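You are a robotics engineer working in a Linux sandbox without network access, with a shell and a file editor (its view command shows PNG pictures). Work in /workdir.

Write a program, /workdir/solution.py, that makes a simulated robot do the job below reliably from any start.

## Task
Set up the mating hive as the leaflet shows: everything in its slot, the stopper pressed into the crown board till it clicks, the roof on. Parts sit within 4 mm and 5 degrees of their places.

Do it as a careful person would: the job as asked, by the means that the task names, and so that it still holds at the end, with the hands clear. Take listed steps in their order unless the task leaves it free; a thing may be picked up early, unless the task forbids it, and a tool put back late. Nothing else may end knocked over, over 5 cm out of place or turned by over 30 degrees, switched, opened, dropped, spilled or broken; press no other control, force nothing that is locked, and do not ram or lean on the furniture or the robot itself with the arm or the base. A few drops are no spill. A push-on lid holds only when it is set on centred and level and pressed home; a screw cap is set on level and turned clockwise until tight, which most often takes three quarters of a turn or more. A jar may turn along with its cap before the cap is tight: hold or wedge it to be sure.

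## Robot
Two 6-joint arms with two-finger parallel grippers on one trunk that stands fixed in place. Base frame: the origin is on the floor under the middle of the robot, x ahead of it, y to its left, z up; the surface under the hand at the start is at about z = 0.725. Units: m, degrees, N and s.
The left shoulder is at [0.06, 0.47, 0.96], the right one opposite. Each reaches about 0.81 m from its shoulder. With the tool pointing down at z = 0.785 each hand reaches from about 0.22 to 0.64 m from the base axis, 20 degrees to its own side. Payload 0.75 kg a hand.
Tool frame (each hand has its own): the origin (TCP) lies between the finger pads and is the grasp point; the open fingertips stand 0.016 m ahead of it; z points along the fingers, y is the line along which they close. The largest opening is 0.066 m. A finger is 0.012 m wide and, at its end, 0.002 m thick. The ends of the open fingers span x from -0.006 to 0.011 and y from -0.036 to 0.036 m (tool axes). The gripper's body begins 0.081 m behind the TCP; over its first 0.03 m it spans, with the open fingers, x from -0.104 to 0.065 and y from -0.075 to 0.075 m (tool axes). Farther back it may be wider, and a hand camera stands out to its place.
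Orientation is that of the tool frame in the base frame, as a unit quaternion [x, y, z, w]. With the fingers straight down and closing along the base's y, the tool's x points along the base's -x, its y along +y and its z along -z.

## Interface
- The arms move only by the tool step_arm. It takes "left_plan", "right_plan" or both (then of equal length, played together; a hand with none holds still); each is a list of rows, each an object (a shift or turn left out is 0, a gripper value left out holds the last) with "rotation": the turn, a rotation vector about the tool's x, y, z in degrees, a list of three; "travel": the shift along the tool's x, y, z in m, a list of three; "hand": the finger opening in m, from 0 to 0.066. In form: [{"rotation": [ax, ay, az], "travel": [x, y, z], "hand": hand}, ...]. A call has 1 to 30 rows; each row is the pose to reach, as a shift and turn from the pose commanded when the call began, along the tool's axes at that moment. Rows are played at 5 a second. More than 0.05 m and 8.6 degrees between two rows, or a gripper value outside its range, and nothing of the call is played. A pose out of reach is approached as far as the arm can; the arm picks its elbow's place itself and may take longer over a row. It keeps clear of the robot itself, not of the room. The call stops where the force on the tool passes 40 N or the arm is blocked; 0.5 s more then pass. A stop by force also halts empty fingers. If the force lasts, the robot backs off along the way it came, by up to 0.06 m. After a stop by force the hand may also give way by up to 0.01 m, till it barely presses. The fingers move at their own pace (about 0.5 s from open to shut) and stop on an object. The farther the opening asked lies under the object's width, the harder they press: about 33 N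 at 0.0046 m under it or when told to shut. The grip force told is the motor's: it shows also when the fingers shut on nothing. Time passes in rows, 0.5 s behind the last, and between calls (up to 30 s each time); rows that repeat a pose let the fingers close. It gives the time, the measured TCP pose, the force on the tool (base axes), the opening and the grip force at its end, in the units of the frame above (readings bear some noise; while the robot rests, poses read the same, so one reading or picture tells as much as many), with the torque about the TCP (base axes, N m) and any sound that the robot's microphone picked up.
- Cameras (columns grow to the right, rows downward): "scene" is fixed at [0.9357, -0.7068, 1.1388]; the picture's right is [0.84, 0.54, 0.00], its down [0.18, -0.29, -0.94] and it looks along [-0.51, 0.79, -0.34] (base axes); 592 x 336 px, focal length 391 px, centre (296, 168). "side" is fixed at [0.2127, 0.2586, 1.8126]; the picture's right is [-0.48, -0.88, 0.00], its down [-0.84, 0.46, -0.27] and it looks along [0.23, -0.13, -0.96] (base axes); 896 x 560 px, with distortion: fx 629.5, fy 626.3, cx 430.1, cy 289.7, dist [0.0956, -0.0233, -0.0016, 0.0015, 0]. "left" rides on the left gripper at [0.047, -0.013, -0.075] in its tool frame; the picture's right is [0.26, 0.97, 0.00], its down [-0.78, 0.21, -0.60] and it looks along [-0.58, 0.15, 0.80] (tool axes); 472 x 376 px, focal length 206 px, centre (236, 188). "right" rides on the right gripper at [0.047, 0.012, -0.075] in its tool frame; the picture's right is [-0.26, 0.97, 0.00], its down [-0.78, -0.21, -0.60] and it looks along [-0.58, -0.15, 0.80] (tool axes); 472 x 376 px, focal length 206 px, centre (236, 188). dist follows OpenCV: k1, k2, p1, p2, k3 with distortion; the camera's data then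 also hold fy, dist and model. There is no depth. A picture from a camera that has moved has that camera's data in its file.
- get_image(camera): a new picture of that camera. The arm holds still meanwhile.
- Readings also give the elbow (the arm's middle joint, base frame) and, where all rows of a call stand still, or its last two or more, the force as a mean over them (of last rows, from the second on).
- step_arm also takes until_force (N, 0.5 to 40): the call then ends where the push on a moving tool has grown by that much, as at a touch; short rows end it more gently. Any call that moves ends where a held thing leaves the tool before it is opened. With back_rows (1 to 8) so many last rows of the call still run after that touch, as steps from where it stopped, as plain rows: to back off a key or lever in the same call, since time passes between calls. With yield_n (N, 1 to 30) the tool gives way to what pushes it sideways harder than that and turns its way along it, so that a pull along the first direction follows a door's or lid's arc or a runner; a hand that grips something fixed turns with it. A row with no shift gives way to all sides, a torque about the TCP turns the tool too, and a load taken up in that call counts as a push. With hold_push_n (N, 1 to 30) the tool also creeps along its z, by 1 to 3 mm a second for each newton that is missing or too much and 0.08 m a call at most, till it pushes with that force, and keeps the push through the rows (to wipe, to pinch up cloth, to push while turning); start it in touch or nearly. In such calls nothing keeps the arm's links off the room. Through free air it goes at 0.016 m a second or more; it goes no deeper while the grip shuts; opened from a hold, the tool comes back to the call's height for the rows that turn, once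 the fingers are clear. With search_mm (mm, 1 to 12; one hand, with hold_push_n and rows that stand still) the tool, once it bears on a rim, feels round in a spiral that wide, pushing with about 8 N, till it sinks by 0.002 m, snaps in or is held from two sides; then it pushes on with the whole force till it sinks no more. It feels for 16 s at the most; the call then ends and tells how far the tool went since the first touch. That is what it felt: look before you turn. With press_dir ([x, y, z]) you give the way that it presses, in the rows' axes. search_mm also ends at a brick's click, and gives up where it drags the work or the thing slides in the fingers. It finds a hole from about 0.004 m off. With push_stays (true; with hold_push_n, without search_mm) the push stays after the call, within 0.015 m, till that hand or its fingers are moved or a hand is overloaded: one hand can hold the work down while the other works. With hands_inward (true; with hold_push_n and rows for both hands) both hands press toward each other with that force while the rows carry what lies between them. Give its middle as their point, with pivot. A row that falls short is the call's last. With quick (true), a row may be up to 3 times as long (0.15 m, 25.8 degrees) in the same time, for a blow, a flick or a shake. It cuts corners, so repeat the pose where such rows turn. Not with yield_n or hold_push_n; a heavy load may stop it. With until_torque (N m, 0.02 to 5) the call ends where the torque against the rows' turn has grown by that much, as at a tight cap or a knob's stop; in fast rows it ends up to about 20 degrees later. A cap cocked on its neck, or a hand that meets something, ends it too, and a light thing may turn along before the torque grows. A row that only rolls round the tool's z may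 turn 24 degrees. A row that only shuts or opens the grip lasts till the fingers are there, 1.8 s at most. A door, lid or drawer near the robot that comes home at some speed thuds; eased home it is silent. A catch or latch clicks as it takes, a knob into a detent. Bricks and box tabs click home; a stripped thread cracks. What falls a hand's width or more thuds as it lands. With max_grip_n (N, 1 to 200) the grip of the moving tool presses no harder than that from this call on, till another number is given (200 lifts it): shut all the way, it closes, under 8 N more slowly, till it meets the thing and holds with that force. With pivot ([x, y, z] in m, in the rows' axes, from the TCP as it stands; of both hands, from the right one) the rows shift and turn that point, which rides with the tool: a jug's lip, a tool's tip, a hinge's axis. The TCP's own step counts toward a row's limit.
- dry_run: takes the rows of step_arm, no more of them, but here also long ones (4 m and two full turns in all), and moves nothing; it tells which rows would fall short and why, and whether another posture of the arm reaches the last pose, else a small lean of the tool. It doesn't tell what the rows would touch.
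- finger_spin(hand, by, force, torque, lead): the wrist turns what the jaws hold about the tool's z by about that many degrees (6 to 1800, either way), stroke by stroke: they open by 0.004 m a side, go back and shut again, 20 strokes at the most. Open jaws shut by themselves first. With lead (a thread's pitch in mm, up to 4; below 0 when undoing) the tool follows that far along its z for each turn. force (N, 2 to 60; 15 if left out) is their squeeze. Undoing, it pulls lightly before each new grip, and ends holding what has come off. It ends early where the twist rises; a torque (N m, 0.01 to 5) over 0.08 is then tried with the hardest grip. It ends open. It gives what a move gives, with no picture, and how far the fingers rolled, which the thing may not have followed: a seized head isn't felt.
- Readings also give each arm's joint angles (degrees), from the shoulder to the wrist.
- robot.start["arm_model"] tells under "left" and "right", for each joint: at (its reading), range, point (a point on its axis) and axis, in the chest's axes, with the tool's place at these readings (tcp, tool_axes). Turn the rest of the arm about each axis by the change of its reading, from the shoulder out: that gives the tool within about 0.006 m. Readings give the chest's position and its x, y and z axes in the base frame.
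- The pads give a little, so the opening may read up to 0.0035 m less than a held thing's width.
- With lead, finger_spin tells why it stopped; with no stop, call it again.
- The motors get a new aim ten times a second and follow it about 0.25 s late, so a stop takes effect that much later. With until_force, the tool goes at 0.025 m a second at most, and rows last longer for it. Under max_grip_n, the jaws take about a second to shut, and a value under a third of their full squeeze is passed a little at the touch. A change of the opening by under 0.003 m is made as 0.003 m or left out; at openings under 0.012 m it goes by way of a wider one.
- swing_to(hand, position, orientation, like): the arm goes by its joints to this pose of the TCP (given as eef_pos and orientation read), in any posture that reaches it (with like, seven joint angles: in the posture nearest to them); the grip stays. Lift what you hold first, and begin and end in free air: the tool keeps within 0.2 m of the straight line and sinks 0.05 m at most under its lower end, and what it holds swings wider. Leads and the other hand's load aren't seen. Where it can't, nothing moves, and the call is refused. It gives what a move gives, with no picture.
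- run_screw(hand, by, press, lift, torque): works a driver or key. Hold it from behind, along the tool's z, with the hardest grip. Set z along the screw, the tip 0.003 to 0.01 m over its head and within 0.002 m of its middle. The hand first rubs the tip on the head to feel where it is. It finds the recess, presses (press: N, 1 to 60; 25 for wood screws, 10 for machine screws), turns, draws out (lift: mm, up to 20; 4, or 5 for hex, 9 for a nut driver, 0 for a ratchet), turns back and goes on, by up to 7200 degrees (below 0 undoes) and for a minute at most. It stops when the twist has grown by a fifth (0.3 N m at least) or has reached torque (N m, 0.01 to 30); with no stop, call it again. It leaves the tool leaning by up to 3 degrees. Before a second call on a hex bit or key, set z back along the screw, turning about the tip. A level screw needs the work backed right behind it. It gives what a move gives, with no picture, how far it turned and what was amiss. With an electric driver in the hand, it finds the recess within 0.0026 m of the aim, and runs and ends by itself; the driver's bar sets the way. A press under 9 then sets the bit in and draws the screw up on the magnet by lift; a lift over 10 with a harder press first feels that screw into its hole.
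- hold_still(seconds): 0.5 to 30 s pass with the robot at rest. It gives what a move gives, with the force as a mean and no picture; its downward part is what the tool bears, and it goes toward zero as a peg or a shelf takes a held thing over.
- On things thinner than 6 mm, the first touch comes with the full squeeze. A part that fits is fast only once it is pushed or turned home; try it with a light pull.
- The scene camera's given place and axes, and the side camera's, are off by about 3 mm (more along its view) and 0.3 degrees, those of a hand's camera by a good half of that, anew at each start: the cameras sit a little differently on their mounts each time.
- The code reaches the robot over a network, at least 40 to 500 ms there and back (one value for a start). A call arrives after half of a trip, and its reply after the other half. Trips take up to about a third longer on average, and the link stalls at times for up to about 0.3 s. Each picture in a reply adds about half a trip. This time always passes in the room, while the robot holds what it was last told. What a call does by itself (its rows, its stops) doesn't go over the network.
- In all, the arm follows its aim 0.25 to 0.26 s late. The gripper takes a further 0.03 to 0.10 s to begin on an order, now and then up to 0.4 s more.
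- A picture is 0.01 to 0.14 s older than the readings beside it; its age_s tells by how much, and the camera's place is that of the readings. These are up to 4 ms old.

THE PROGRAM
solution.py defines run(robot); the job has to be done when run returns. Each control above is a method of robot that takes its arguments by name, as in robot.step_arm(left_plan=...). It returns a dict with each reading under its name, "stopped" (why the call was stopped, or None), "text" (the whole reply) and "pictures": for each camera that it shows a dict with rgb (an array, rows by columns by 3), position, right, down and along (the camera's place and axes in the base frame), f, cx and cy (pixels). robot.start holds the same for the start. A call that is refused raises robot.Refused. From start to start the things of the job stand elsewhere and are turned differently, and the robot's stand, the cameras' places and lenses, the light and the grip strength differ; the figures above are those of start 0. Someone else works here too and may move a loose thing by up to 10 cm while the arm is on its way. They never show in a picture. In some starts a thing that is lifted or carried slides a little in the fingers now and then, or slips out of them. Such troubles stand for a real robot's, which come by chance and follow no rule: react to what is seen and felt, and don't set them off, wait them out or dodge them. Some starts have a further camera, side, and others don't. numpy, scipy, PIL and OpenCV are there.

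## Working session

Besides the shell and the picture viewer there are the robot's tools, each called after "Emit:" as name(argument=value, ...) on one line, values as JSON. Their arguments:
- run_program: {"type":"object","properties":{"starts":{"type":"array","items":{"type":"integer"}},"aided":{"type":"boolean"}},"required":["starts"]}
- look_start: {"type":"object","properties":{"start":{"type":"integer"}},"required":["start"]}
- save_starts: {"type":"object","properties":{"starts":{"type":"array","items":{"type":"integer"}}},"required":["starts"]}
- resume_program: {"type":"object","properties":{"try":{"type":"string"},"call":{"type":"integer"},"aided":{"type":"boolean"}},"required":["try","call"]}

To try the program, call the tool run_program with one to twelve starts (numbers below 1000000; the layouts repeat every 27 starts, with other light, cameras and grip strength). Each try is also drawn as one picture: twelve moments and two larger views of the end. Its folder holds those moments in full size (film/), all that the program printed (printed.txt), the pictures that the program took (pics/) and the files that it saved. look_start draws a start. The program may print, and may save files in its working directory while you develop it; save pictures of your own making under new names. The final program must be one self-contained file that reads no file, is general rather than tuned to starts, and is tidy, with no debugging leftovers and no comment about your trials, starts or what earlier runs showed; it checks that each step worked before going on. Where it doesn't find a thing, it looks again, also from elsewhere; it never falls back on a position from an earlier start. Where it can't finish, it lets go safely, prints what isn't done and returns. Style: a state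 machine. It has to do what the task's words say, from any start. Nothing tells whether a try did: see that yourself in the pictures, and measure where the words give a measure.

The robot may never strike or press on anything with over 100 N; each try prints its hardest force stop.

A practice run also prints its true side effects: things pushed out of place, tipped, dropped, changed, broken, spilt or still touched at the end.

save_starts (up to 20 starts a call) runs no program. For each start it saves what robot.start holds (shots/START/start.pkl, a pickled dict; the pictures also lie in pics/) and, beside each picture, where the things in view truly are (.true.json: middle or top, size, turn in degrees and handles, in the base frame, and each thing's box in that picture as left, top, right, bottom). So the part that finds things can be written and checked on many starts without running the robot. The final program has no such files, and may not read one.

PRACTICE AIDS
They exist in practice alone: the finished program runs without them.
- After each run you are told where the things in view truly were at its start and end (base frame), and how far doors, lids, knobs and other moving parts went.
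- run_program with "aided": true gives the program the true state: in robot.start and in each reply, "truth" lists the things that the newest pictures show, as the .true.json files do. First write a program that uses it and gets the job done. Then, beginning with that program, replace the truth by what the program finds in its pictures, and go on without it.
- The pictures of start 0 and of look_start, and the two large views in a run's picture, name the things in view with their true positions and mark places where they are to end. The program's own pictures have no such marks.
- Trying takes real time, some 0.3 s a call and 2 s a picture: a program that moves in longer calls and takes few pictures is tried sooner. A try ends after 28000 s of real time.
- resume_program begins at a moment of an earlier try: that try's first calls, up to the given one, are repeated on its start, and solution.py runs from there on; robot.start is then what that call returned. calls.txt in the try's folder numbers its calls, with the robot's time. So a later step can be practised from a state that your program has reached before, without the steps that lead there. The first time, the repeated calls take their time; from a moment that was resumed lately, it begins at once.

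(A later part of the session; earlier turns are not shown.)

```bash
cd /workdir/dev/src; cat c_vision.py d_search.py
```

```text
# ------------------------------------------------------------------ what is known

class Node:
    """A frame that rides on its parent, or stands in the room if it has none."""

    def __init__(self, name, T=EYE, parent=None):
        self.name, self.T, self.parent, self.slot = name, T, parent, None

    @property
    def world(self):
        return self.T if self.parent is None else self.parent.world @ self.T

    def rides_on(self, other):
        return self is other or (self.parent is not None and self.parent.rides_on(other))

    def state(self):
        return self.T

    def nudge(self, state, step):
        self.T = state @ step_pose(step)

    def basis(self):
        """The step of this frame for each of its uncertain quantities."""
        return np.eye(6)

    def sway(self, size):
        """The step of this frame in the room, as a function of all uncertain quantities."""
        M = np.zeros((6, size)) if self.parent is None else adjoint(inv(self.T)) @ self.parent.sway(size)
        M[:, self.slot] += self.basis()
        return M


class Belief:
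    """The joint covariance of all nodes, six quantities each."""

    def __init__(self):
        self.nodes, self.cov = [], np.zeros((0, 0))

    def reset(self, node, doubt):
        if node.slot is None:
            node.slot = slice(len(self.cov), len(self.cov) + 6)
            self.nodes.append(node)
            self.cov = np.pad(self.cov, (0, 6))
        self.cov[node.slot, :] = self.cov[:, node.slot] = 0
        self.loosen(node, doubt)

    def loosen(self, node, doubt):
        self.cov[node.slot, node.slot] += doubt @ doubt.T

    def relative(self, node, other):
        size = len(self.cov)
        return node.sway(size) - adjoint(inv(node.world) @ other.world) @ other.sway(size)

    def save(self):
        return [(n, n.parent, n.state()) for n in self.nodes], self.cov.copy()

    def restore(self, saved):
        for node, parent, state in saved[0]:
            node.parent = parent
            node.nudge(state, np.zeros(6))
        self.cov = saved[1].copy()


# ------------------------------------------------------------------ fitting shapes to pictures

def features(rgb):
    """Brightness and two colour ratios, on a logarithmic scale."""
    c = np.log(np.asarray(rgb, np.float32) + 12)
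    r, g, b = c[..., 0], c[..., 1], c[..., 2]
    return np.stack([(r + g) * 0.3, (r - g) * 1.2, b - (r + g) / 2], -1)


def colour_fit(seen, expected):
    """1 where the hue and saturation seen agree with those expected, falling to 0."""
    c, e = seen[..., 1:], expected[..., 1:]
    strength = (e * e).sum(-1)
    scale = np.clip((c * e).sum(-1) / (strength + 1e-6), 0.55, 1.35)
    off = ((c - scale[..., None] * e) ** 2).sum(-1)
    return 1 / (1 + (off / (0.02 + 0.03 * strength)) ** 2)


def sample(image, uv):
    uv = uv.astype(np.float32)
    return cv2.remap(image, uv[..., 0], uv[..., 1], cv2.INTER_LINEAR, borderMode=cv2.BORDER_REPLICATE)


def cast(things, o, d):
    """Distance, material and normal of what each ray meets first."""
    far, material, normal = np.full(len(d), np.inf), np.zeros(len(d), int), np.tile([0.0, 0, 1], (len(d), 1))
    for thing in things:
        T = thing.world
        R = T[:3, :3]
        rays, distance, stuff, n = thing.shape.cast((o - T[:3, 3]) @ R, d @ R)
        nearer = distance < far[rays]
        rays = rays[nearer]
        far[rays], material[rays], normal[rays] = distance[nearer], stuff[nearer], n[nearer] @ R.T
    return far, material, normal


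class Picture:
    def __init__(self, data, camera):
        self.camera, self.rgb = camera, data["rgb"]
        self.f = np.array([data["f"], data.get("fy", data["f"])])
        self.centre = np.array([data["cx"], data["cy"]]) - 0.5
        self.distortion = data.get("dist")
        self.size = np.array(self.rgb.shape[1::-1])
        self.soft = cv2.GaussianBlur(self.rgb.astype(np.float32), (0, 0), 0.6)
        self.features = features(self.soft)
        self.hidden = np.zeros(self.rgb.shape[:2], np.uint8)

    def project(self, points):
        local = apply(inv(self.camera.world), points)
        u = local[..., :2] / np.maximum(local[..., 2:], MM)
        if self.distortion is not None:
            k1, k2, p1, p2 = self.distortion[:4]
            x, y = u[..., 0], u[..., 1]
            r2 = np.minimum(x * x + y * y, 2)
            g = 1 + k1 * r2 + k2 * r2 * r2
            u = np.stack([x * g + 2 * p1 * x * y + p2 * (r2 + 2 * x * x), y * g + p1 * (r2 + 2 * y * y) + 2 * p2 * x * y], -1)
        return u * self.f + self.centre

    def cover(self, hulls, margin, mask=None):
        """Marks the pixels behind convex bodies, given by their corners, as hidden."""
        mask = self.hidden if mask is None else mask
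        depth = apply(inv(self.camera.world), hulls)[..., 2]
        for corners, ahead in zip(self.project(hulls), depth):
            if ahead.max() > 0.01:
                outline = cv2.convexHull(np.clip(corners, -3e4, 3e4).astype(np.int32))
                cv2.fillConvexPoly(mask, outline, 1)
                cv2.polylines(mask, [outline], True, 1, 2 * margin)

    def shows(self, uv, border=2):
        inside = np.all((uv >= border) & (uv <= self.size - 1 - border), -1)
        at = np.clip(np.rint(uv), 0, self.size - 1).astype(int)
        return inside & (self.hidden[at[..., 1], at[..., 0]] == 0)


class Outline:
    """The visible edge points of one thing in one picture, with the look of both sides."""

    def __init__(self, picture, thing, scene, most=350):
        self.picture, self.thing = picture, thing
        T, eye = thing.world, picture.camera.world[:3, 3]
        points, ways = apply(T, thing.shape.points), thing.shape.ways @ T[:3, :3].T
        uv = picture.project(points)
        i = np.flatnonzero(picture.shows(uv) & ((points - eye) @ picture.camera.world[:3, 2] > 0.02))
        ray = unit(points[i] - eye)
        seen = cast(scene, eye, ray)[0] > np.linalg.norm(points[i] - eye, axis=1) - 0.4 * MM
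        i, ray = i[seen], ray[seen]
        along = picture.project(points[i] + ways[i] * MM) - uv[i]
        normal = unit(along[:, ::-1] * [-1, 1])
        across = unit(np.cross(ray, ways[i]))
        across *= np.sign(((picture.project(points[i] + across * MM) - uv[i]) * normal).sum(1))[:, None]
        beside = unit(ray + across * np.array([1.2, -1.2])[:, None, None] / picture.f[0])
        far, material, facing = (x.reshape(2, len(i), *x.shape[1:]) for x in cast(scene, eye, beside.reshape(-1, 3)))
        up = np.clip(facing[..., 2:], 0, 1)
        looks = LOOKS[material, 0] * up + LOOKS[material, 1] * (1 - up)
        contrast = np.linalg.norm(looks[0] - looks[1], axis=1)
        crease = (np.abs((facing[0] * facing[1]).sum(1)) < 0.5) | (np.ptp(np.minimum(far, 9), axis=0) > 0.015)
        length = np.minimum(np.linalg.norm(along, axis=1) * Shape.STEP / MM / 3, 1)
        weight = np.where(contrast > 0.12, np.minimum(contrast / 0.5, 1), 0.25 * crease) * length
        k = np.flatnonzero(weight > 0.04)
        stride = max(1, len(k) / most)
        k = k[(np.arange(int(len(k) / stride)) * stride).astype(int)]
        self.points, self.normal, self.weight = thing.shape.points[i[k]], normal[k], weight[k] * stride
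        self.looks, self.known, self.signed = looks[:, k], material[:, k] > 0, contrast[k] > 0.12

    def profile(self, reach, pitch):
        """How much each place along each point's normal looks like that edge, and where it is."""
        uv = self.picture.project(apply(self.thing.world, self.points))
        gap, count = int(round(1 / pitch)), int(math.ceil(reach / pitch))
        t = np.arange(-count - 2 * gap, count + 2 * gap + 1) * pitch
        at = uv[:, None] + t[:, None] * self.normal[:, None]
        seen, light = sample(self.picture.features, at), sample(self.picture.soft, at)

        def aside(values, pixels):
            return values[:, (2 + pixels) * gap:values.shape[1] - (2 - pixels) * gap]

        change = aside(seen, 1) - aside(seen, -1)
        size = np.linalg.norm(change, axis=-1)
        agree = (change * unit(self.looks[0] - self.looks[1])[:, None]).sum(-1) / (size + 1e-6)
        score = np.where(self.signed[:, None], np.clip(agree, 0, 1), 0.8) * size ** 2 / (size ** 2 + 0.006)
        for pixels, look, known in zip((2, -2), self.looks, self.known):
            floor = np.where(known, 0.15, 0.5)[:, None]
            score *= floor + (1 - floor) * colour_fit(aside(seen, pixels), look[:, None])
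        slope = np.linalg.norm(aside(light, 1) - aside(light, -1), axis=-1)
        before, here, after = slope[:, :-2], slope[:, 1:-1], slope[:, 2:]
        peak = np.pad((here >= before) & (here > after), ((0, 0), (1, 1)))
        fine = np.clip(0.5 * (before - after) / np.minimum(before - 2 * here + after, -1e-6), -0.5, 0.5)
        shown = self.picture.shows(at, 1)
        return score * peak * aside(shown, 2) * aside(shown, -2), aside(t[None], 0) + np.pad(fine, ((0, 0), (1, 1))) * pitch

    def jacobian(self):
        """Pixels along the normals for a step of the thing."""
        nearby = self.picture.project(apply(self.thing.world, self.points + np.eye(4, 3)[:, None] * 1e-4))
        slope = ((nearby[:3] - nearby[3]) * self.normal).sum(2).T * 1e4
        return np.c_[slope, np.cross(self.points, slope)]


class Fit:
    """Moves the nodes, within their uncertainty, till the things' edges fall on those seen."""
    TRUST = 0.25
    SHAKE = spread(0.15, 0.15, 0.25, 0.05, 0.05, 0.05)

    def __init__(self, belief, pictures, things, scene, tries=3, reach=60):
        self.belief, self.things, self.scene, self.reach = belief, things, scene, reach
        self.pairs = [(p, t) for p in pictures for t in things]
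        self.start = [(node, node.state()) for node in belief.nodes]
        self.rng = np.random.default_rng(0)
        self.whiten()
        self.z, self.cov = np.zeros(self.root.shape[1]), np.eye(self.root.shape[1])
        self.draw()
        results = []
        for z in self.guesses(tries):
            self.set(z)
            self.refine(3.5, 2.2, 1.5)
            self.refine(1.3, 1.0)
            results.append((self.judge(), self.z))
        self.set(max(results, key=lambda r: r[0])[1])
        self.refine(1.0, 0.8)
        self.merit = self.judge()

    def whiten(self):
        """Finds the few independent unit normal quantities that show in the pictures."""
        M = np.array([self.belief.relative(t, p.camera) for p, t in self.pairs])
        scaled = (M * np.array([1, 1, 1, 0.1, 0.1, 0.1])[:, None]).reshape(-1, M.shape[2])
        size, way = np.linalg.eigh(scaled @ self.belief.cov @ scaled.T)
        keep = size > 1e-10
        self.root = self.belief.cov @ scaled.T @ (way[:, keep] / np.sqrt(size[keep]))
        self.steps = dict(zip(self.pairs, M @ self.root))

    def set(self, z):
        self.z, x = z, self.root @ z
        for node, state in self.start:
            node.nudge(state, x[node.slot])

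    def draw(self):
        self.lines = [o for o in (Outline(p, t, self.scene) for p, t in self.pairs) if len(o.points) > 2]
        if self.lines:
            self.J = np.vstack([o.jacobian() @ self.steps[o.picture, o.thing] for o in self.lines])
            self.weight = np.concatenate([o.weight for o in self.lines])
            ends = np.cumsum([0] + [len(o.points) for o in self.lines])
            self.rows = [slice(a, b) for a, b in zip(ends, ends[1:])]

    def profiles(self, reach, pitch=1.0):
        return (np.vstack(x) for x in zip(*(o.profile(reach, pitch) for o in self.lines)))

    def guesses(self, tries, draws=500):
        """Distinct starting points, from random sets of likely edge matches."""
        if not self.lines:
            return [self.z]
        wander = np.linalg.norm(self.J, axis=1)
        reach = int(np.clip(2.5 * np.percentile(wander, 85) + 2, 4, self.reach))
        score, at = self.profiles(reach)
        odds = (score ** 2 * self.weight[:, None] * np.exp(-0.5 * (at / (1.5 * wander[:, None] + 1)) ** 2)).ravel()
        if odds.sum() <= 0:
            return [self.z]
        Z = [self.z[None]]
        for k in (2, 3, 4, 6):
            pick = self.rng.choice(len(odds), (draws, k), p=odds / odds.sum())
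            A = self.J[pick // score.shape[1]]
            Z.append((A * np.linalg.solve(A @ A.transpose(0, 2, 1) + 0.7 * np.eye(k), at.ravel()[pick][..., None])).sum(1))
        Z = np.vstack(Z)
        some = self.rng.permutation(len(score))[:300]
        J, weight = self.J[some], self.weight[some] * len(score) / len(some)
        score, at, rows = score[some].astype(np.float32), at[some], np.arange(len(some))
        apart = np.subtract.outer(*[np.arange(score.shape[1], dtype=np.float32)] * 2)
        for width in (2.5, 1.8, 1.2):
            near = score[:, None, :] * np.exp(-0.5 * (apart / width) ** 2)
            where = np.clip(np.rint(Z @ J.T) + reach, 0, 2 * reach).astype(int)
            value = near.max(2)[rows, where] * weight
            best = np.argsort(0.5 * (Z * Z).sum(1) - self.TRUST * value.sum(1))[:60]
            goal = at[rows, near.argmax(2)[rows, where[best]]]
            WJ = value[best][:, :, None] * J * self.TRUST / width
            Z = np.linalg.solve(WJ.transpose(0, 2, 1) @ J + np.eye(J.shape[1]), (WJ * goal[:, :, None]).sum(1)[..., None])[..., 0]
        out = []
        for z in Z:
            if len(out) < tries and all(np.average((J @ (z - y)) ** 2, weights=weight) > 4 for y in out):
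                out.append(z)
        return out

    def matches(self, width):
        score, at = self.profiles(2.5 * width + 1, 0.5 if width < 2 else 1.0)
        near = score * np.exp(-0.5 * (at / width) ** 2)
        rows, k = np.arange(len(near)), near.argmax(1)
        return near[rows, k] * self.weight, at[rows, k]

    def refine(self, *widths):
        self.draw()
        for width in widths if self.lines else ():
            value, goal = self.matches(width)
            self.stiffness = value * self.TRUST / (0.5 * width) ** 2
            WJ = self.J * self.stiffness[:, None]
            self.set(self.z + np.linalg.solve(WJ.T @ self.J + np.eye(len(self.z)), WJ.T @ goal - self.z))

    def judge(self):
        """Sets for each thing the edge length that should show, and the share of it that does."""
        self.due, found = dict.fromkeys(self.things, 0.0), dict.fromkeys(self.things, 0.0)
        if self.lines:
            value = self.matches(1.0)[0]
            for line, rows in zip(self.lines, self.rows):
                found[line.thing] += value[rows].sum()
                self.due[line.thing] += line.weight.sum()
        self.share = {t: found[t] / (self.due[t] + 1) for t in self.things}
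        return self.TRUST * (sum(found.values()) - 0.25 * sum(self.due.values())) - 0.5 * self.z @ self.z

    def keep(self):
        """Narrows the belief by what was seen, allowing for small errors of shape and lens."""
        gain = np.eye(len(self.z))
        for line, rows in zip(self.lines, self.rows) if self.lines else ():
            J, steps = line.jacobian(), self.steps[line.picture, line.thing]
            told = (J * self.stiffness[rows, None]).T @ J
            shake = adjoint(inv(line.thing.world) @ line.picture.camera.world) @ self.SHAKE
            gain += steps.T @ np.linalg.solve(np.eye(6) + told @ shake @ shake.T, told) @ steps
        self.belief.cov = self.belief.cov - self.root @ (np.eye(len(gain)) - np.linalg.inv(gain)) @ self.root.T


# ------------------------------------------------------------------ searching by colour

FIELD = np.array([(0.16, -0.64), (0.82, 0.64)])


def table_look(picture):
    """The features of the bare table in this picture."""
    x, y = np.meshgrid(np.linspace(0.25, 0.65, 50), np.linspace(-0.55, 0.55, 120))
    points = np.c_[x.ravel(), y.ravel(), np.full(x.size, TABLE)]
    uv = picture.project(points)
    seen = sample(picture.features, uv[None])[0][picture.shows(uv)]
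    seen = seen[np.all(np.abs(seen - TABLE_LOOK) < (0.42, 0.17, 0.2), 1)]
    return np.median(seen, 0) if len(seen) > 100 else TABLE_LOOK


def likeness(picture, materials):
    """For each pixel, from 0 to 1, how much it looks like one of the materials."""
    seen = picture.features - (table_look(picture) - TABLE_LOOK).astype(np.float32)
    best = np.zeros(seen.shape[:2], np.float32)
    for look in [*(x for m in materials for x in (*LOOKS[m], LOOKS[m].mean(0))), TABLE_LOOK]:
        strength = np.linalg.norm(look[1:] - TABLE_LOOK[1:])
        width = np.array([0.2, 0.06 + 0.12 * strength, 0.07 + 0.15 * strength], np.float32)
        like = 1 / (1 + (((seen - look.astype(np.float32)) / width) ** 2).sum(-1) / 4) ** 3
        if look is TABLE_LOOK:
            return best / (best + like + 0.08)
        best = np.maximum(best, like)


class Hunt:
    """Finds poses at which the outline of a convex body is filled with its colours, and no more."""
    WAYS = np.array([(math.cos(a), math.sin(a)) for a in np.arange(0.2, 2 * math.pi, math.pi / 6)], np.float32)

    def __init__(self, pictures, hull, materials, others, rng):
        self.hull, self.rng, self.views = hull, rng, []
        self.middle = (hull.min(0) + hull.max(0)) / 2
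        for picture in pictures:
            hidden = picture.hidden.copy()
            for other in others:
                picture.cover(apply(other.world, other.shape.hull)[None], 1, hidden)
            self.views.append((picture, np.pad((likeness(picture, materials) - 0.4) * (hidden == 0), 1)))

    def score(self, poses):
        total = np.zeros(len(poses))
        for picture, like in self.views:
            middle = apply(poses, self.middle[None])[:, 0]
            ahead = (middle - picture.camera.world[:3, 3]) @ picture.camera.world[:3, 2] > 0.08
            i = np.flatnonzero(ahead & (np.abs(picture.project(middle) - picture.size / 2) < picture.size * 0.6).all(1))
            uv = picture.project(apply(poses[i], self.hull)).astype(np.float32)
            rim = np.take_along_axis(uv, (uv @ self.WAYS.T).argmax(1)[..., None], 1)
            rim = np.concatenate([rim, (rim + np.roll(rim, 1, 1)) / 2, (rim + 3 * np.roll(rim, 1, 1)) / 4], 1)
            centre = rim.mean(1, keepdims=True)
            out = rim - centre
            band = unit(out) * (2 + 0.06 * np.linalg.norm(out, axis=2, keepdims=True))
            for weight, at in ((0.4, centre + out * 0.45), (0.6, rim - band), (-0.8, rim + 1.3 * band)):
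                at = np.clip(at + 1.5, 0, picture.size + 1).astype(int)
                total[i] += weight * like[at[..., 1], at[..., 0]].mean(1)
        return total

    def stand(self, places, turns):
        """Poses with the middle over x, y and the lowest corner at z."""
        poses = np.tile(EYE, (len(places), 1, 1))
        poses[:, :3, :3] = turns
        poses[:, :3, 3] = places - np.c_[(turns @ self.middle)[:, :2], (turns[:, 2] @ self.hull.T).min(1)]
        return poses

    def best(self, rests, tumbled=False, count=3, draws=7000):
        """The likeliest poses, resting on the table in one of the given ways or lying anyhow."""
        rng = self.rng
        places = np.c_[rng.uniform(*FIELD, (draws, 2)), np.full(draws, TABLE)]
        turns = Rotation.from_rotvec(rng.uniform(-math.pi, math.pi, (draws, 1)) * (0, 0, 1)).as_matrix()
        turns = turns @ np.array(rests)[rng.integers(len(rests), size=draws), :3, :3]
        keep = np.argsort(-self.score(self.stand(places, turns)))[:40]
        places, turns = places[keep], turns[keep]
        free = np.array([1, 1, tumbled, tumbled, tumbled, 1])
        for size in (1, 1, 0.5, 0.5, 0.25, 0.12) + (0.5, 0.25, 0.12) * tumbled:
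            steps = rng.normal(size=(len(places), 30, 6)) * free * size * (0.014, 0.014, 0.008, 0.4, 0.4, 0.4)
            steps[:, 0] = 0
            near = (places[:, None] + steps[..., :3]).reshape(-1, 3)
            near[:, 2] = np.maximum(near[:, 2], TABLE)
            turned = Rotation.from_rotvec(steps[..., 3:].reshape(-1, 3)).as_matrix() @ np.repeat(turns, 30, 0)
            scores = self.score(self.stand(near, turned)).reshape(-1, 30)
            keep = scores.argmax(1) + 30 * np.arange(len(places))
            places, turns, scores = near[keep], turned[keep], scores.max(1)
        poses, out = self.stand(places, turns), []
        for k in np.argsort(-scores):
            if len(out) < count and scores[k] > max(0.15, 0.6 * scores.max()) and not any(self.same(poses[k], T) for T in out):
                out.append(poses[k])
        return out

    def same(self, A, B):
        apart = np.linalg.norm(apply(A, self.hull)[:, None] - apply(B, self.hull), axis=2)
        return apart.min(1).mean() < 0.008 + 0.06 * np.ptp(self.hull, axis=0).max()
```

```bash
cd /workdir/dev/src; cat e_arm.py f_parts.py
```

```text
# ------------------------------------------------------------------ the arms

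class Trouble(Exception):
    """A step did not work out."""


# Degrees by which each joint rests off its command: by weight (SAG) and, against its last
# motion, by friction (DRAG). Columns: constant, then per metre of lever of elbow, wrist, hand.
SAG = np.array([(0, 0, 0, 0), (0.164, 1.54, -0.06, 1.535), (-0.103, 0, 0.51, 1.2),
                (0, 0, 0, 6.04), (0.047, 0, 0, 1.77), (0, 0, 0, 0)])
DRAG = np.array([(0.15, 0, 0, 0), (0.052, 0.39, 0.06, 1.285), (0.27, 0, 0.07, 0.425),
                 (0.13, 0, 0, 0), (0.153, 0, 0, 0.43), (0.13, 0, 0, 0)])
HAND_MASS = 0.5
WIDE = 0.066
FINGERTIPS = np.array([(0, 0.03, 0.01), (0, -0.03, 0.01), (0, 0, -0.02)])


class Sight(Node):
    """A hand's camera as it stood at given joint readings."""

    def __init__(self, arm):
        self.arm, self.read, self.basis_of, self.cached = arm, arm.read, (None, None), None

    @property
    def world(self):
        arm = self.arm
        if self.basis_of[0] is not arm.error or self.basis_of[1] is not arm.camera.T:
            self.basis_of = arm.error, arm.camera.T
            self.cached = links(arm.shoulder, self.read + arm.error)[-1] @ arm.camera.T
        return self.cached

    def sway(self, size):
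        arm, M = self.arm, np.zeros((6, size))
        M[:, arm.slot] = adjoint(inv(arm.camera.T)) @ jacobian(arm.shoulder, self.read + arm.error)
        M[:, arm.camera.slot] = np.eye(6)
        return M


class Arm(Node):
    """An arm's tool frame. Its uncertain quantities are the errors of the joint readings."""

    def __init__(self, side, robot, belief, call):
        super().__init__(side)
        self.belief, self.call = belief, call
        self.mirror = 1 if side == "left" else -1
        self.signs = np.array([-self.mirror, 1, 1, -self.mirror, 1, -self.mirror])
        self.shoulder = np.array([0.06, 0.47 * self.mirror, 0.96])
        self.home = np.array([-15.0 * self.mirror, -15, 100, 0, 90, 0])
        self.error, self.read, self.way, self.bias = np.zeros(6), None, np.ones(6), np.zeros((2, 6))
        self.load, self.mass, self.opening = None, 0, WIDE
        belief.reset(self, np.diag(np.radians([1.2, 1.2, 1.2, 3, 2.2, 3])))
        self.sense(robot.start)
        self.aim, self.aim_is_exact = self.T, False
        self.camera = Node(side + " camera", inv(self.T) @ camera_pose(robot.start["pictures"][side]), self)
        belief.reset(self.camera, spread(1.3, 1.3, 2.5, 0.2, 0.2, 0.2))

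    @property
    def q(self):
        return self.read + self.error

    def state(self):
        return self.error

    def nudge(self, state, step):
        self.error = state + np.degrees(step)
        self.T = links(self.shoulder, self.q)[-1]

    def basis(self):
        return jacobian(self.shoulder, self.q)

    def sense(self, reply):
        """Takes the readings in; the tool's pose refines the rounded joint angles."""
        q = np.delete(reply[self.name + "_joint angles"], 2) * self.signs
        told = pose(reply[self.name + "_eef_pos"], Rotation.from_quat(reply[self.name + "_orientation"]).as_matrix())
        weight = 1 / np.array([5e-5] * 3 + [6e-4] * 3)
        A = np.vstack([jacobian(self.shoulder, q) * weight[:, None], np.eye(6) / 5e-4])
        off = np.r_[step_between(links(self.shoulder, q)[-1], told) * weight, np.zeros(6)]
        q = q + np.degrees(np.linalg.lstsq(A, off, rcond=None)[0])
        if self.read is not None:
            moved = np.abs(q - self.read)
            self.belief.loosen(self, np.diag(np.radians(0.013 * np.sqrt(moved + moved.mean()))))
        self.read, self.width = q, reply[self.name + "_width"]
        self.force = np.array(reply[self.name + "_ft_force"])
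        self.nudge(self.error, np.zeros(6))

    def hand(self):
        """The boxes of the gripper and of what it holds, in the tool frame."""
        boxes = gripper(self.width)
        return boxes + self.load.shape.solid.moved(self.load.T) if self.load else boxes

    def boxes(self, q=None):
        frames = links(self.shoulder, self.q if q is None else q)
        return gripper(self.width).moved(frames[6]) + FOREARM_BOX.moved(frames[2]) + UPPER_ARM_BOX.moved(frames[1])

    def droop(self, path, ways):
        """How far the joints will rest off their commands along a path."""
        frames = links(self.shoulder, path)
        origins, axes = frames[:, :6, :3, 3], (frames[:, :6, :3, :3] @ JOINT_AXES[:, :, None])[..., 0]

        def lever(frame, point):
            return (np.cross(apply(frames[:, frame], [point]) - origins, (0, 0, -1)) * axes).sum(2)

        hand = lever(6, (0, 0, -0.1))
        if self.load:
            hand += self.mass / HAND_MASS * lever(6, apply(self.load.T, self.load.shape.middle))
        levers = np.stack([lever(2, (0, 0, 0)), lever(4, (0, 0, 0)), hand], 2)
        drag = DRAG[:, 0] + np.abs((levers * DRAG[:, 1:]).sum(2))
        return SAG[:, 0] + (levers * SAG[:, 1:]).sum(2) - ways * drag + np.where(ways > 0, *self.bias)

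    def follow(self, path, learn=0.0):
        """Plays joint angles, one set a row, making up for sag and friction."""
        ways, turning = [], self.q
        for q in path:
            onward = (q - turning) * self.way
            self.way = np.where(onward < -0.02, -self.way, self.way)
            turning = np.where((onward > 0) | (onward < -0.02), q, turning)
            ways.append(self.way)
        path, ways = np.vstack([self.q, path, path[-1]]), np.array([ways[0], *ways, ways[-1]])
        reply = self.play(links(self.shoulder, path - self.error - self.droop(path, ways))[:, -1])
        miss = np.clip(self.q - path[-1], -1.5, 1.5)
        self.bias += learn * miss * np.where([self.way > 0, self.way < 0], 1, 0.4)
        return reply

    def play(self, poses):
        rows = []
        for A, B in zip([self.aim, *poses], poses):
            step = step_between(A, B)
            n = int(max(np.linalg.norm(step[:3]) / 0.046, np.linalg.norm(step[3:]) / 0.14)) + 1
            rows += [A @ step_pose(step * (k + 1) / n) for k in range(n)]
        for chunk in np.array_split(rows, math.ceil(len(rows) / 28)):
            steps = [step_between(self.aim, T) for T in chunk]
            plan = [{"travel": s[:3].tolist(), "rotation": np.degrees(s[3:]).tolist()} for s in steps]
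            reply = self.call("step_arm", **{self.name + "_plan": plan})
            self.aim = chunk[-1]
            if reply["stopped"]:
                self.lose_aim()
                raise Trouble(f"the {self.name} arm was stopped: {reply['stopped']}")
        return reply

    def lose_aim(self):
        """After a stop the commanded pose can only be guessed."""
        self.aim_is_exact = False
        self.aim = links(self.shoulder, self.read - self.droop(self.q[None], 0 * self.way[None])[0])[-1]

    def travel(self, chain):
        """Goes by straight lines in joint space through free air."""
        if not self.aim_is_exact:
            q = self.read - self.droop(self.q[None], 0 * self.way[None])[0]
            T = links(self.shoulder, q)[-1]
            self.call("swing_to", hand=self.name, position=T[:3, 3].tolist(),
                      orientation=Rotation.from_matrix(T[:3, :3]).as_quat().tolist(),
                      like=np.insert(q * self.signs, 2, 0).tolist())
            self.aim, self.aim_is_exact = T, True
        path = []
        for a, b in zip(chain, chain[1:]):
            n = int(np.abs((b - a) / (3.5, 3.5, 5, 7, 6, 9)).max()) + 3
            path += list(a + (b - a) * (1 - np.cos(np.linspace(0.6, math.pi, n)))[:, None] / 2)
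        self.follow(np.array(path), learn=0.3)

    def glide(self, goal, pace=0.012, learn=0.5):
        """Moves the tool along a straight line, easing off at the end."""
        step = step_between(self.T, goal)
        n = int(max(np.linalg.norm(step[:3]) / pace, np.linalg.norm(step[3:]) / 0.08)) + 3
        share = 1 - (1 - np.arange(1, n + 1) / n) ** 1.7
        poses = self.T @ step_poses(step * share[:, None])
        if leeway(self.shoulder, poses).min() < min(-2, leeway(self.shoulder, self.T) - 1):
            raise Trouble(f"the {self.name} arm cannot reach there")
        return self.follow(joints_for(self.shoulder, poses), learn)

    def miss(self, goal, points=FINGERTIPS):
        """How far the worst of some points on the tool is off its goal; height counts half."""
        return np.linalg.norm((apply(self.T, points) - apply(goal, points)) * (1, 1, 0.5), axis=1).max()

    def settle(self, goal, within=0.8 * MM, points=FINGERTIPS):
        for _ in range(4):
            if self.miss(goal, points) > within:
                self.glide(goal, learn=0.6)

    def grip(self, opening):
        if abs(opening - self.opening) > MM:
            self.opening = opening
            self.call("step_arm", **{self.name + "_plan": [{"hand": float(opening)}] * 3})

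    def open(self):
        self.grip(WIDE)

    def hold(self, thing):
        self.load, self.mass, self.held_width = thing, thing.mass, self.width

    def picture(self, other):
        picture = Picture(self.call("get_image", camera=self.name)["pictures"][self.name], Sight(self))
        picture.cover(apply(self.T, finger_hulls(self.width)), 3)
        picture.cover(apply(other.T, finger_hulls(other.width)), 3)
        picture.cover(other.boxes().corners()[-6:], 2)
        return picture


# ------------------------------------------------------------------ grips and places

Grip = namedtuple("Grip", "T width opening cost final")
RELEASE = 5 * MM
PAD = shift(3, 0, 6)
BACK_OFF = 40
HALF_TURN = (EYE, rz(180))


def pinches(point, across, width, slack, tilts=range(-60, 61, 10), cost=0.0, final=True, toward=(0, 0, -1)):
    """Grips that pinch a point (mm) across a direction, each tilted about that direction."""
    return [Grip(pose(np.array(point) * MM, np.c_[np.cross(y, toward), y, toward]) @ ry(tilt) @ inv(PAD),
                 width * MM, (width + slack) * MM, cost + (tilt / 45) ** 2, final)
            for y in (unit(across), -unit(across)) for tilt in tilts]


def grip_gaps(grips, at, room, leaving=False, far=0.008):
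    """The least gap to the room of the gripper on its way into, or out of, each grip of a thing at a pose."""
    poses = np.array([g.T for g in grips])
    openings = np.array([g.width + RELEASE - 2 * MM if leaving else g.opening for g in grips])
    way = np.array([shift(z=-back) for back in (0, BACK_OFF / 2, BACK_OFF)])
    gaps = np.zeros(len(grips))
    for opening in set(openings):
        same = openings == opening
        gaps[same] = gripper(opening).gaps(at @ poses[same, None] @ way, room, far).reshape(-1, len(way)).min(1)
    return gaps


class Thing(Node):
    """A thing on the table. turns: poses of it with much the same outline. rests: the ways it lies."""

    def __init__(self, name, shape, turns=(EYE,), rests=(EYE,), grips=(), mass=0.0):
        super().__init__(name)
        self.shape, self.turns, self.rests, self.mass, self.known = shape, turns, rests, mass, False
        self.grips = [g for g, gap in zip(grips, grip_gaps(grips, EYE, shape.solid)) if gap > 0.2 * MM] if grips else []

    def boxes(self):
        return self.shape.solid.moved(self.world)

    def centre(self):
        return apply(self.world, self.shape.middle)

    def doubt(self, size=1.0):
        """How the thing may have moved: in the fingers, in its slot, or about on the table."""
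        if isinstance(self.parent, Arm):
            return adjoint(inv(self.T) @ PAD) @ spread(1.5, 0.4, 1.5, 1, 2.5, 1) * size
        about = adjoint(pose(self.shape.middle, self.T[:3, :3].T))
        if self.parent is None and self.lies_flat():
            return about @ spread(2, 2, 0.1, 0.05, 0.05, 1.5) * size
        return about @ spread(1, 1, 1.2, 1.2, 1.2, 1) * size

    def lies_flat(self):
        return self.shape is not SLIDE and any(self.T[2, :3] @ rest[2, :3] > 0.9995 for rest in self.rests)


class Part(Thing):
    """A thing that goes into the hive. goals: its right poses there. stops: where it is lined up
    on its way in, as shifts from the goal along the hive's axes."""

    def __init__(self, name, shape, place, alike, stops, **more):
        super().__init__(name, shape, **more)
        self.goals = [shift(*place) @ T for T in alike]
        self.stops = [shift(*stop) for stop in stops]
        self.placed = False


def above(*heights):
    return [(0, 0, h) for h in heights]


X, Y, Z = np.eye(3)


def make_slide():
    middle = shift(0, 1.7, 28)
    turns = [middle @ ry(a) @ rz(b) @ inv(middle) for a in (0, 90, 180, 270) for b in (0, 180)]
    grips = pinches((0, -11, 48), X, 16, 11, range(-30, 31, 10), toward=unit((0, 1, -1)))
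    for height, skew, roll in product((18, 28, 38, 48), (0, -11, 11, -22, 22), (0, -12, 12)):
        R = (ry(skew) @ rz(roll))[:3, :3]
        cost = ((height - 33) / 15) ** 2 + (skew / 12) ** 2 + (roll / 9) ** 2
        width = (50 + 0.2 * abs(skew)) / R[0, 0]
        grips += pinches((0, 2.5, height), R @ X, width, 66 - width, range(-84, 85, 12), cost, False, toward=R @ -Y)
    for (y, z, length, lean), x in product(((1.7, 28, 56, 0), (-2.1, 30.6, 60, 26)), (0, -5, 5)):
        R = rx(lean)[:3, :3]
        grips += pinches((x, y, z), R @ Z, length, 66 - length, range(-56, 57, 8), 3 + lean / 10, False, toward=R @ -Y)
    return Part("entrance slide", SLIDE, (PORCH, -70.4, 12), [EYE], [(0, -25, 60), (0, -4, 37), (0, 0, 35), (0, 0, 28.5)],
                turns=turns, rests=(rx(64), rx(-90)), grips=grips, mass=0.015)


def make_parts():
    """The parts in the leaflet's order."""
    excluder = Part("queen excluder", EXCLUDER, (46, 0, 12), HALF_TURN, above(125, 109, 102.5, 96.5), mass=0.03, rests=(ry(90),),
                    grips=[g for y in (-20, 0, 20) for g in pinches((0, y, 85), X, 4, 18, cost=abs(y) / 30)])
    feeder = Part("fondant feeder", FEEDER, (79.5, 0, 12), HALF_TURN, above(125, 109, 102.5, 96.5, 91, 84.5), mass=0.15,
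                  grips=pinches((0, 0, 85), Y, 8, 24) + pinches((0, 0, 90), Y, 8, 24, cost=0.5))
    bar = [g for y in (-20, 0, 20) for g in pinches((0, y, 85), X, 18, 14, cost=abs(y) / 30)]
    frames = [Part(f"comb frame {k + 1}", FRAME, (x, 0, 23), HALF_TURN, above(112, 19, 12.5, 6.5), grips=bar, mass=0.04)
              for k, x in enumerate(np.take(FRAME_SLOTS, (2, 3, 1, 0)))]
    handles = [g for x in (-1, 1) for g in pinches((51 * x, 0, 18), Y, 17, 20) + pinches((67.5 * x, 0, 18), X, 55, 11, cost=1)]
    crown = Part("crown board", CROWN, (0, 0, 112), HALF_TURN, above(35, 9, 2.5), grips=handles, mass=0.09)
    around = [rz(a) for a in range(0, 360, 30)]
    stopper = Part("stopper", STOPPER, (0, 0, 112), around, above(35, 10), mass=0.005,
                   grips=[g for T in around[:6] for g in pinches((0, 0, 19), T[:3, 0], 26, 20, range(-45, 46, 15))])
    roof = Part("hive roof", ROOF, (0, 0, 100), HALF_TURN, above(55, 22, 14), grips=pinches((0, 0, 58), Y, 20, 20), mass=0.2)
    return [make_slide(), excluder, feeder, *frames, crown, stopper, roof]


def make_hive():
    walls = [g for y in (-59, 59) for g in pinches((0, y, 80), Y, 14, 24, range(-45, 46, 15))]
    return Thing("mating hive", HIVE, HALF_TURN, grips=walls, mass=0.65)
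```

```bash
cd /workdir/dev/src; cat g_plan.py
```

```text
# ------------------------------------------------------------------ planning

Plan = namedtuple("Plan", "cost arm grip")
RISE = 100
FAR_SIDE = Boxes.of([(800, 1000, -1000, 1000, 700, 1050)])


def strain(arm, poses, limit=4):
    """A cost for coming near the arm's limits at any of the poses along the third axis from the end."""
    least = leeway(arm.shoulder, poses).min(-1)
    return np.where(least < limit, np.inf, (np.maximum(20 - least, 0) / 10) ** 2)


def squeeze(gaps):
    """A cost for narrow gaps."""
    return np.where(gaps < 0.8 * MM, np.inf, (np.maximum(0.007 - gaps, 0) / 0.004) ** 2)


def between(a, b, degrees=4.0):
    """Joint angles from just after a to b."""
    n = int(np.abs(b - a).max() / degrees) + 1
    return a + (b - a) * np.linspace(0, 1, n + 1)[1:, None]


class Planner:
    def __init__(self, arms, hive, things, rng):
        self.arms, self.hive, self.things, self.rng = arms, hive, things, rng

    def other(self, arm):
        return self.arms[arm is self.arms[0]]

    def room(self, *without):
        """The boxes of the furniture and of all known things but those that ride on the given ones."""
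        room = TABLE_TOP + TRUNK + FAR_SIDE
        for thing in self.things:
            if thing.known and not any(thing.rides_on(w) for w in without):
                room += thing.boxes()
        return room

    def route(self, arm, goal):
        """Joint angles that lead to the goal clear of everything, or None."""
        room, hand = self.room(arm) + self.other(arm).boxes(), arm.hand()

        def measure(path):
            frames = links(arm.shoulder, path)
            return np.minimum(hand.gaps(frames[:, 6], room), FOREARM_BOX.gaps(frames[:, 2], room)), frames[:, 6]

        end_gaps, ends = measure(np.array([arm.q, goal]))
        if end_gaps[1] < 0.002:
            return None

        def free(a, b):
            gaps, poses = measure(between(a, b, 1.5))
            away = np.linalg.norm(poses[:, None, :3, 3] - ends[:, :3, 3], axis=2)
            return np.all(gaps >= np.minimum((end_gaps - 0.003 + 0.25 * away).min(1), 0.03))

        vias = np.array([pose(unit((arm.shoulder - T[:3, 3]) * (1, 1, 0)) * inward + Z * up) @ T
                         for T in ends for up in (0.05, 0.11, 0.18) for inward in (0, 0.07)])
        nodes = np.vstack([arm.q, goal, arm.home, joints_for(arm.shoulder, vias)[leeway(arm.shoulder, vias) > 0]])
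        for _ in range(3):
            chain = shortest_chain(nodes, free)
            if chain:
                return [nodes[k] for k in chain]
            more = nodes[self.rng.integers(len(nodes), size=60)] + self.rng.normal(size=(60, 6)) * (15, 12, 15, 20, 15, 30)
            more = np.clip(more, JOINT_LOW, JOINT_HIGH)
            nodes = np.vstack([nodes, more[measure(more)[0] > 0.035][:15]])
        return None

    def viewpoint(self, arm, targets, focus, room, distances=(0.16, 0.21, 0.27, 0.35)):
        """The tool pose from which the camera best measures the targets, given as (shape, pose)."""
        ways = np.array([rz(a) @ ry(tilt) @ DOWN for a in range(0, 360, 15) for tilt in (12, 27, 42, 57)])
        offsets = np.array([shift(z=-d / MM) @ rz(roll) @ rx(-20) for d in distances for roll in range(0, 360, 45)])
        tools = (pose(focus) @ ways[:, None] @ offsets @ inv(arm.camera.T)).reshape(-1, 4, 4)
        tools = np.vstack([arm.T[None], self.rng.permutation(tools[leeway(arm.shoulder, tools) > 8])[:500]])
        q = joints_for(arm.shoulder, tools)
        clear = np.minimum(gripper(WIDE).gaps(tools, room), FOREARM_BOX.gaps(links(arm.shoulder, q)[:, 2], room)) > 0.035
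        tools, q = tools[clear][:200], q[clear][:200]
        if not len(tools):
            return None
        cost = 0.15 * (np.abs(q - arm.q).max(1) > 1) + 0.002 * np.abs(q - arm.q).max(1)
        for shape, T in targets:
            near = np.argsort(np.linalg.norm(apply(T, shape.points) - focus, axis=1) * self.rng.uniform(0.3, 1, len(shape.points)))
            some = self.rng.permutation(near[:max(70, len(near) // 2)])[:70]
            points, along = apply(T, shape.points[some]), shape.ways[some] @ T[:3, :3].T
            cost += [self.vagueness(arm, tool, points, along, focus, room) for tool in tools]
        return tools[np.argmin(cost)]

    @staticmethod
    def vagueness(arm, tool, points, along, focus, room):
        """The logarithm of the error left after seeing these edge points from a tool pose."""
        camera = tool @ arm.camera.T
        local, eye = apply(inv(camera), points), camera[:3, 3]
        seen = (np.abs(local[:, :2]) < local[:, 2:] * (1.05, 0.82)).all(1)
        seen &= ~room.hide(eye[None], points) & ~OPEN_FINGERS.hide(arm.camera.T[None, :3, 3], apply(inv(tool), points))
        ray = points[seen] - eye
        normal = np.cross(unit(ray), along[seen]) / np.linalg.norm(ray, axis=1, keepdims=True)
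        J = np.c_[normal, np.cross(points[seen] - focus, normal) / 0.06]
        return 0.5 * math.log(np.trace(np.linalg.inv(J.T @ J + 0.5 * np.eye(6))))

    def pick_costs(self, thing, grips, rise=RISE):
        """For each arm and grip, the cost of taking the thing from where it is."""
        poses = thing.world @ np.array([g.T for g in grips])
        way = np.stack([poses, poses @ shift(z=-BACK_OFF), shift(z=rise) @ poses], 1)
        cost = np.array([strain(arm, way) for arm in self.arms]) + [g.cost for g in grips]
        within = np.flatnonzero(np.isfinite(cost).any(0))
        if len(within):
            cost[:, within] += squeeze(grip_gaps([grips[k] for k in within], thing.world, self.room(thing)))
        return cost

    def place_costs(self, part, hives, room=None):
        """For each hive pose, arm, goal and grip, the cost of seating the part."""
        final = np.flatnonzero([g.final for g in part.grips])
        grips = [part.grips[k] for k in final]
        poses = np.array(part.goals)[:, None] @ np.array([g.T for g in grips])
        way = hives[:, None, None, None] @ np.stack([poses, poses @ shift(z=-BACK_OFF), part.stops[0] @ poses], 2)
        room = HIVE.solid if room is None else HIVE.solid + room.moved(inv(hives[0]))
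        cost = np.array([squeeze(grip_gaps(grips, goal, room, True) + 0.002) for goal in part.goals])
        out = np.full((len(hives), 2, len(part.goals), len(part.grips)), np.inf, np.float32)
        out[..., final] = np.stack([strain(arm, way) + cost for arm in self.arms], 1)
        return out

    def plan(self, part):
        """The cheapest way to take a part: for seating it directly, from the other hand, or after setting it aside."""
        pick = self.pick_costs(part, part.grips)
        place = self.place_costs(part, self.hive.world[None], self.room(part, self.hive))[0].min(1)
        cost = np.minimum(pick + place, pick + ASIDE_COST + min(place.min(), HOPELESS))
        for k in np.argsort(pick, axis=None)[:12]:
            a, g = np.unravel_index(k, pick.shape)
            if pick[a, g] + HANDOVER_COST + place[1 - a].min() < cost.min():
                passing = self.handover(self.arms[a], part, part.grips[g], place[1 - a])
                cost[a, g] = min(cost[a, g], pick[a, g] + HANDOVER_COST + passing[0])
        a, g = np.unravel_index(cost.argmin(), cost.shape)
        return Plan(cost[a, g], self.arms[a], part.grips[g])

    def handover(self, giver, part, held, place):
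        """The cost, the other hand's grip and the part's pose for passing a held part on."""
        cost = place + [g.cost for g in part.grips]
        for g in np.argsort(cost)[:min(40, np.isfinite(cost).sum())]:
            if both_fit(held, part.grips[g]):
                meeting = self.meeting(giver, held.T, part.grips[g].T)
                if meeting is not None:
                    return cost[g], part.grips[g], meeting
        return np.inf, None, None

    def goal_for(self, arm, part, width):
        """The goal at which the arm can seat the part as it holds it now, or None."""
        grip, room = Grip(inv(part.T), width, WIDE, 0, True), self.room(part, self.hive).moved(inv(self.hive.world)) + HIVE.solid
        tools = np.array(part.goals) @ grip.T
        way = self.hive.world @ np.stack([tools, tools @ shift(z=-BACK_OFF), part.stops[0] @ tools], 1)
        cost = strain(arm, way, -1) + [squeeze(grip_gaps([grip], goal, room, True)[0] + 0.005) for goal in part.goals]
        return part.goals[cost.argmin()] if np.isfinite(cost.min()) else None

    def aside(self, arm, part, width):
        """A free spot to lay the held part on, from which it is cheap to take it again, or None."""
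        held, room, rest = part.T, self.room(part), part.rests[0]
        rest = pose(-Z * apply(rest, part.shape.hull)[:, 2].min()) @ rest
        spots = step_poses(self.rng.uniform((0.3, -0.52, TABLE, 0, 0, -math.pi), (0.58, 0.52, TABLE, 0, 0, math.pi), (2500, 6))) @ rest
        tools = spots @ inv(held)
        cost = strain(arm, np.stack([tools, tools @ shift(z=-BACK_OFF), shift(z=60) @ tools], 1))
        spots, tools, cost = (x[np.isfinite(cost)] for x in (spots, tools, cost))
        cost += squeeze(gripper(min(width + 2 * RELEASE, WIDE)).gaps(tools, room, 0.008) + 0.002)
        gaps = part.shape.solid.gaps(shift(z=1) @ spots, Boxes(room.poses[1:], room.halves[1:]), 0.09)
        cost += np.where(gaps < 0.02, np.inf, (0.09 - gaps) * 30)
        options = []
        for k in np.argsort(cost)[:min(60, np.isfinite(cost).sum()):4]:
            part.parent, part.T = None, spots[k]
            options.append((cost[k] + self.plan(part).cost, k))
        part.parent, part.T = arm, held
        return spots[min(options)[1]] if options else None

    def meeting(self, giver, held, taken):
        """A pose of a part in the air at which both arms reach their grips on it, or None."""
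        taker, room = self.other(giver), self.room(giver)
        poses = step_poses(np.c_[np.random.default_rng(0).uniform((0.3, -0.06, 0.93), (0.46, 0.06, 1.08), (3000, 3)), np.zeros((3000, 3))])
        poses[:, :3, :3] = Rotation.random(3000, random_state=0).as_matrix()
        back = np.array([EYE, shift(z=-2 * BACK_OFF)])
        least = np.minimum(leeway(giver.shoulder, poses[:, None] @ held @ back), leeway(taker.shoulder, poses[:, None] @ taken @ back)).min(1)
        for k in np.argsort(-least)[:min(20, (least > 10).sum())]:
            one, two = (arm.boxes(joints_for(arm.shoulder, poses[k] @ T)) for arm, T in ((giver, held), (taker, taken)))
            elbows = Boxes(one.poses[-2:], one.halves[-2:]), Boxes(two.poses[-2:], two.halves[-2:])
            if min(one.gaps(EYE, room + elbows[1]), two.gaps(EYE, room + elbows[0])) > 0.035:
                return poses[k]
        return None

    def carry(self, goal):
        """The cheapest way to carry the hive level to a pose: cost, arm, grip and the hive's poses."""
        hive, room = self.hive, self.room(self.hive)
        start, poses = hive.world, np.array([g.T for g in hive.grips])
        ends = self.pick_costs(hive, hive.grips, 20) + squeeze(grip_gaps(hive.grips, goal, room))
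        ends += [strain(arm, goal @ poses[:, None] @ shift(z=-BACK_OFF)[None]) for arm in self.arms]
        angle, options = math.degrees(step_between(start, goal)[5]), []
        for swing, height in product((angle, angle - math.copysign(360, angle)), (25, 50, 85, 125)):
            shares = np.linspace(0, 1, int(abs(swing) / 4 + np.linalg.norm(goal[:3, 3] - start[:3, 3]) / 0.015) + 3)
            level = [pose((goal - start)[:3, 3] * s) @ start @ rz(swing * s) @ shift(z=height) for s in shares]
            way = np.array([start, *level, goal])
            if HIVE_BLOCK.gaps(way[1:-1], room, 0.01).min() < 0.006:
                continue
            cost = ends + [strain(arm, way @ poses[:, None]) for arm in self.arms] + height / 60 + abs(swing) / 120
            options += [(cost[a, g], a, g, way) for a, g in zip(*np.nonzero(np.isfinite(cost)))]
        for cost, a, g, way in sorted(options, key=lambda option: option[0]):
            arm, grip = self.arms[a], hive.grips[g]
            steady = np.abs(np.diff(joints_for(arm.shoulder, way @ grip.T), axis=0)).max() < 45
            if steady and gripper(grip.width).gaps(way @ grip.T, room).min() > 0.008:
                return cost, arm, grip, way
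        return np.inf, None, None, None

    def effort(self, parts, bound=np.inf):
        """The cost of seating the parts in turn, with the hive where it is thought to be."""
        total = 0
        for part in parts:
            total += min(self.plan(part).cost, 5 * HOPELESS if part is parts[0] else HOPELESS)
            part.known = False
            if total > bound:
                break
        for part in parts:
            part.known = True
        return total

    def station(self, parts):
        """A better place for the hive to take the parts, as carry gives it, or None."""
        hive, start, room = self.hive, self.hive.T, self.room(self.hive)
        least, choice = self.effort(parts) - MOVING_COST, None
        edge = max(0.225, min(t.boxes().corners()[..., 0].min() for t in self.things if t.known) - 0.02)
        spots = step_poses(self.rng.uniform((0.28, -0.25, TABLE, 0, 0, -math.pi), (0.55, 0.25, TABLE, 0, 0, math.pi), (12000, 6)))
        spots = spots[apply(spots, HIVE.hull)[..., 0].min(1) > edge]
        spots = spots[HIVE_BLOCK.gaps(spots @ shift(z=20), room, 0.02) > 0.014][:900]
        guess = np.linalg.norm(spots[:, :3, 3] - start[:3, 3], axis=1) * 4
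        hive.known = False
        for part in parts:
            cap = 5 * HOPELESS if part is parts[0] else HOPELESS
            if part.shape is not STOPPER:
                guess += np.minimum(self.rough_costs(part, spots, part is parts[0]), cap)
            part.known = False
        for thing in (hive, *parts):
            thing.known = True
        tried = []
        for k in np.argsort(guess):
            if guess[k] > least or len(tried) >= 14:
                break
            if any(np.abs(apply(spots[k], HIVE.hull) - apply(T, HIVE.hull)).max() < 0.025 for T in tried):
                continue
            carry = self.carry(spots[k])
            if carry[0] < least:
                tried.append(spots[k])
                hive.T = spots[k]
                cost = carry[0] + self.effort(parts, least - carry[0])
                hive.T = start
                if cost < least:
                    least, choice = cost, carry
        return choice

    def rough_costs(self, part, spots, thorough):
        """A quick guess at the cost of a part for each of many poses of the hive."""
        pick = self.pick_costs(part, part.grips)
        final = np.flatnonzero([g.final for g in part.grips])
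        place = self.place_costs(part, spots).min(2)
        taken = np.tile(pick.min(1), (len(spots), 1))
        for a, costs in enumerate(pick if thorough else ()):
            taken[:, a] = np.inf
            for g in np.argsort(costs)[:40:4]:
                hand = gripper(part.grips[g].opening).moved(part.world @ part.grips[g].T)
                taken[:, a] = np.minimum(taken[:, a], costs[g] + squeeze(HIVE_BLOCK.gaps(spots, hand, 0.01)))
        direct = (pick[:, final] + place[:, :, final]).min((1, 2))
        passed = (taken + place.min(2)[:, ::-1]).min(1) + HANDOVER_COST
        return np.min([direct, passed, taken.min(1) + ASIDE_COST + np.minimum(place.min((1, 2)), HOPELESS)], 0)


HANDOVER_COST, ASIDE_COST, MOVING_COST, HOPELESS = 6, 14, 3, 14
HIVE_BLOCK = Boxes.of([(-119, 119, -66, 66, 0, 118), (PORCH - 36, PORCH + 36, -88, -66, 0, 44)])
OPEN_FINGERS = Boxes(gripper(WIDE).poses[:-len(PALM.poses)], gripper(WIDE).halves[:-len(PALM.poses)])


def both_fit(one, two):
    """Whether one hand can come into its grip, and the other leave its own, without their touching."""
    return all(grip_gaps([a], EYE, gripper(b.width).moved(b.T))[0] > 0.002 for a, b in ((one, two), (two, one)))


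def shortest_chain(nodes, free):
    """The shortest way from the first node to the second along free edges, which are tried lazily."""
    length = np.linalg.norm((nodes[:, None] - nodes) * (1, 1, 1, 0.4, 0.5, 0.2), axis=2) + 5
    tried = set()
    while True:
        cost, before = dijkstra(length, indices=0, return_predecessors=True)
        if np.isinf(cost[1]):
            return None
        chain = [1]
        while chain[0]:
            chain.insert(0, before[chain[0]])
        for a, b in zip(chain, chain[1:]):
            if (a, b) not in tried and not free(nodes[a], nodes[b]):
                length[a, b] = length[b, a] = np.inf
                break
            tried.add((a, b))
        else:
            return chain
```

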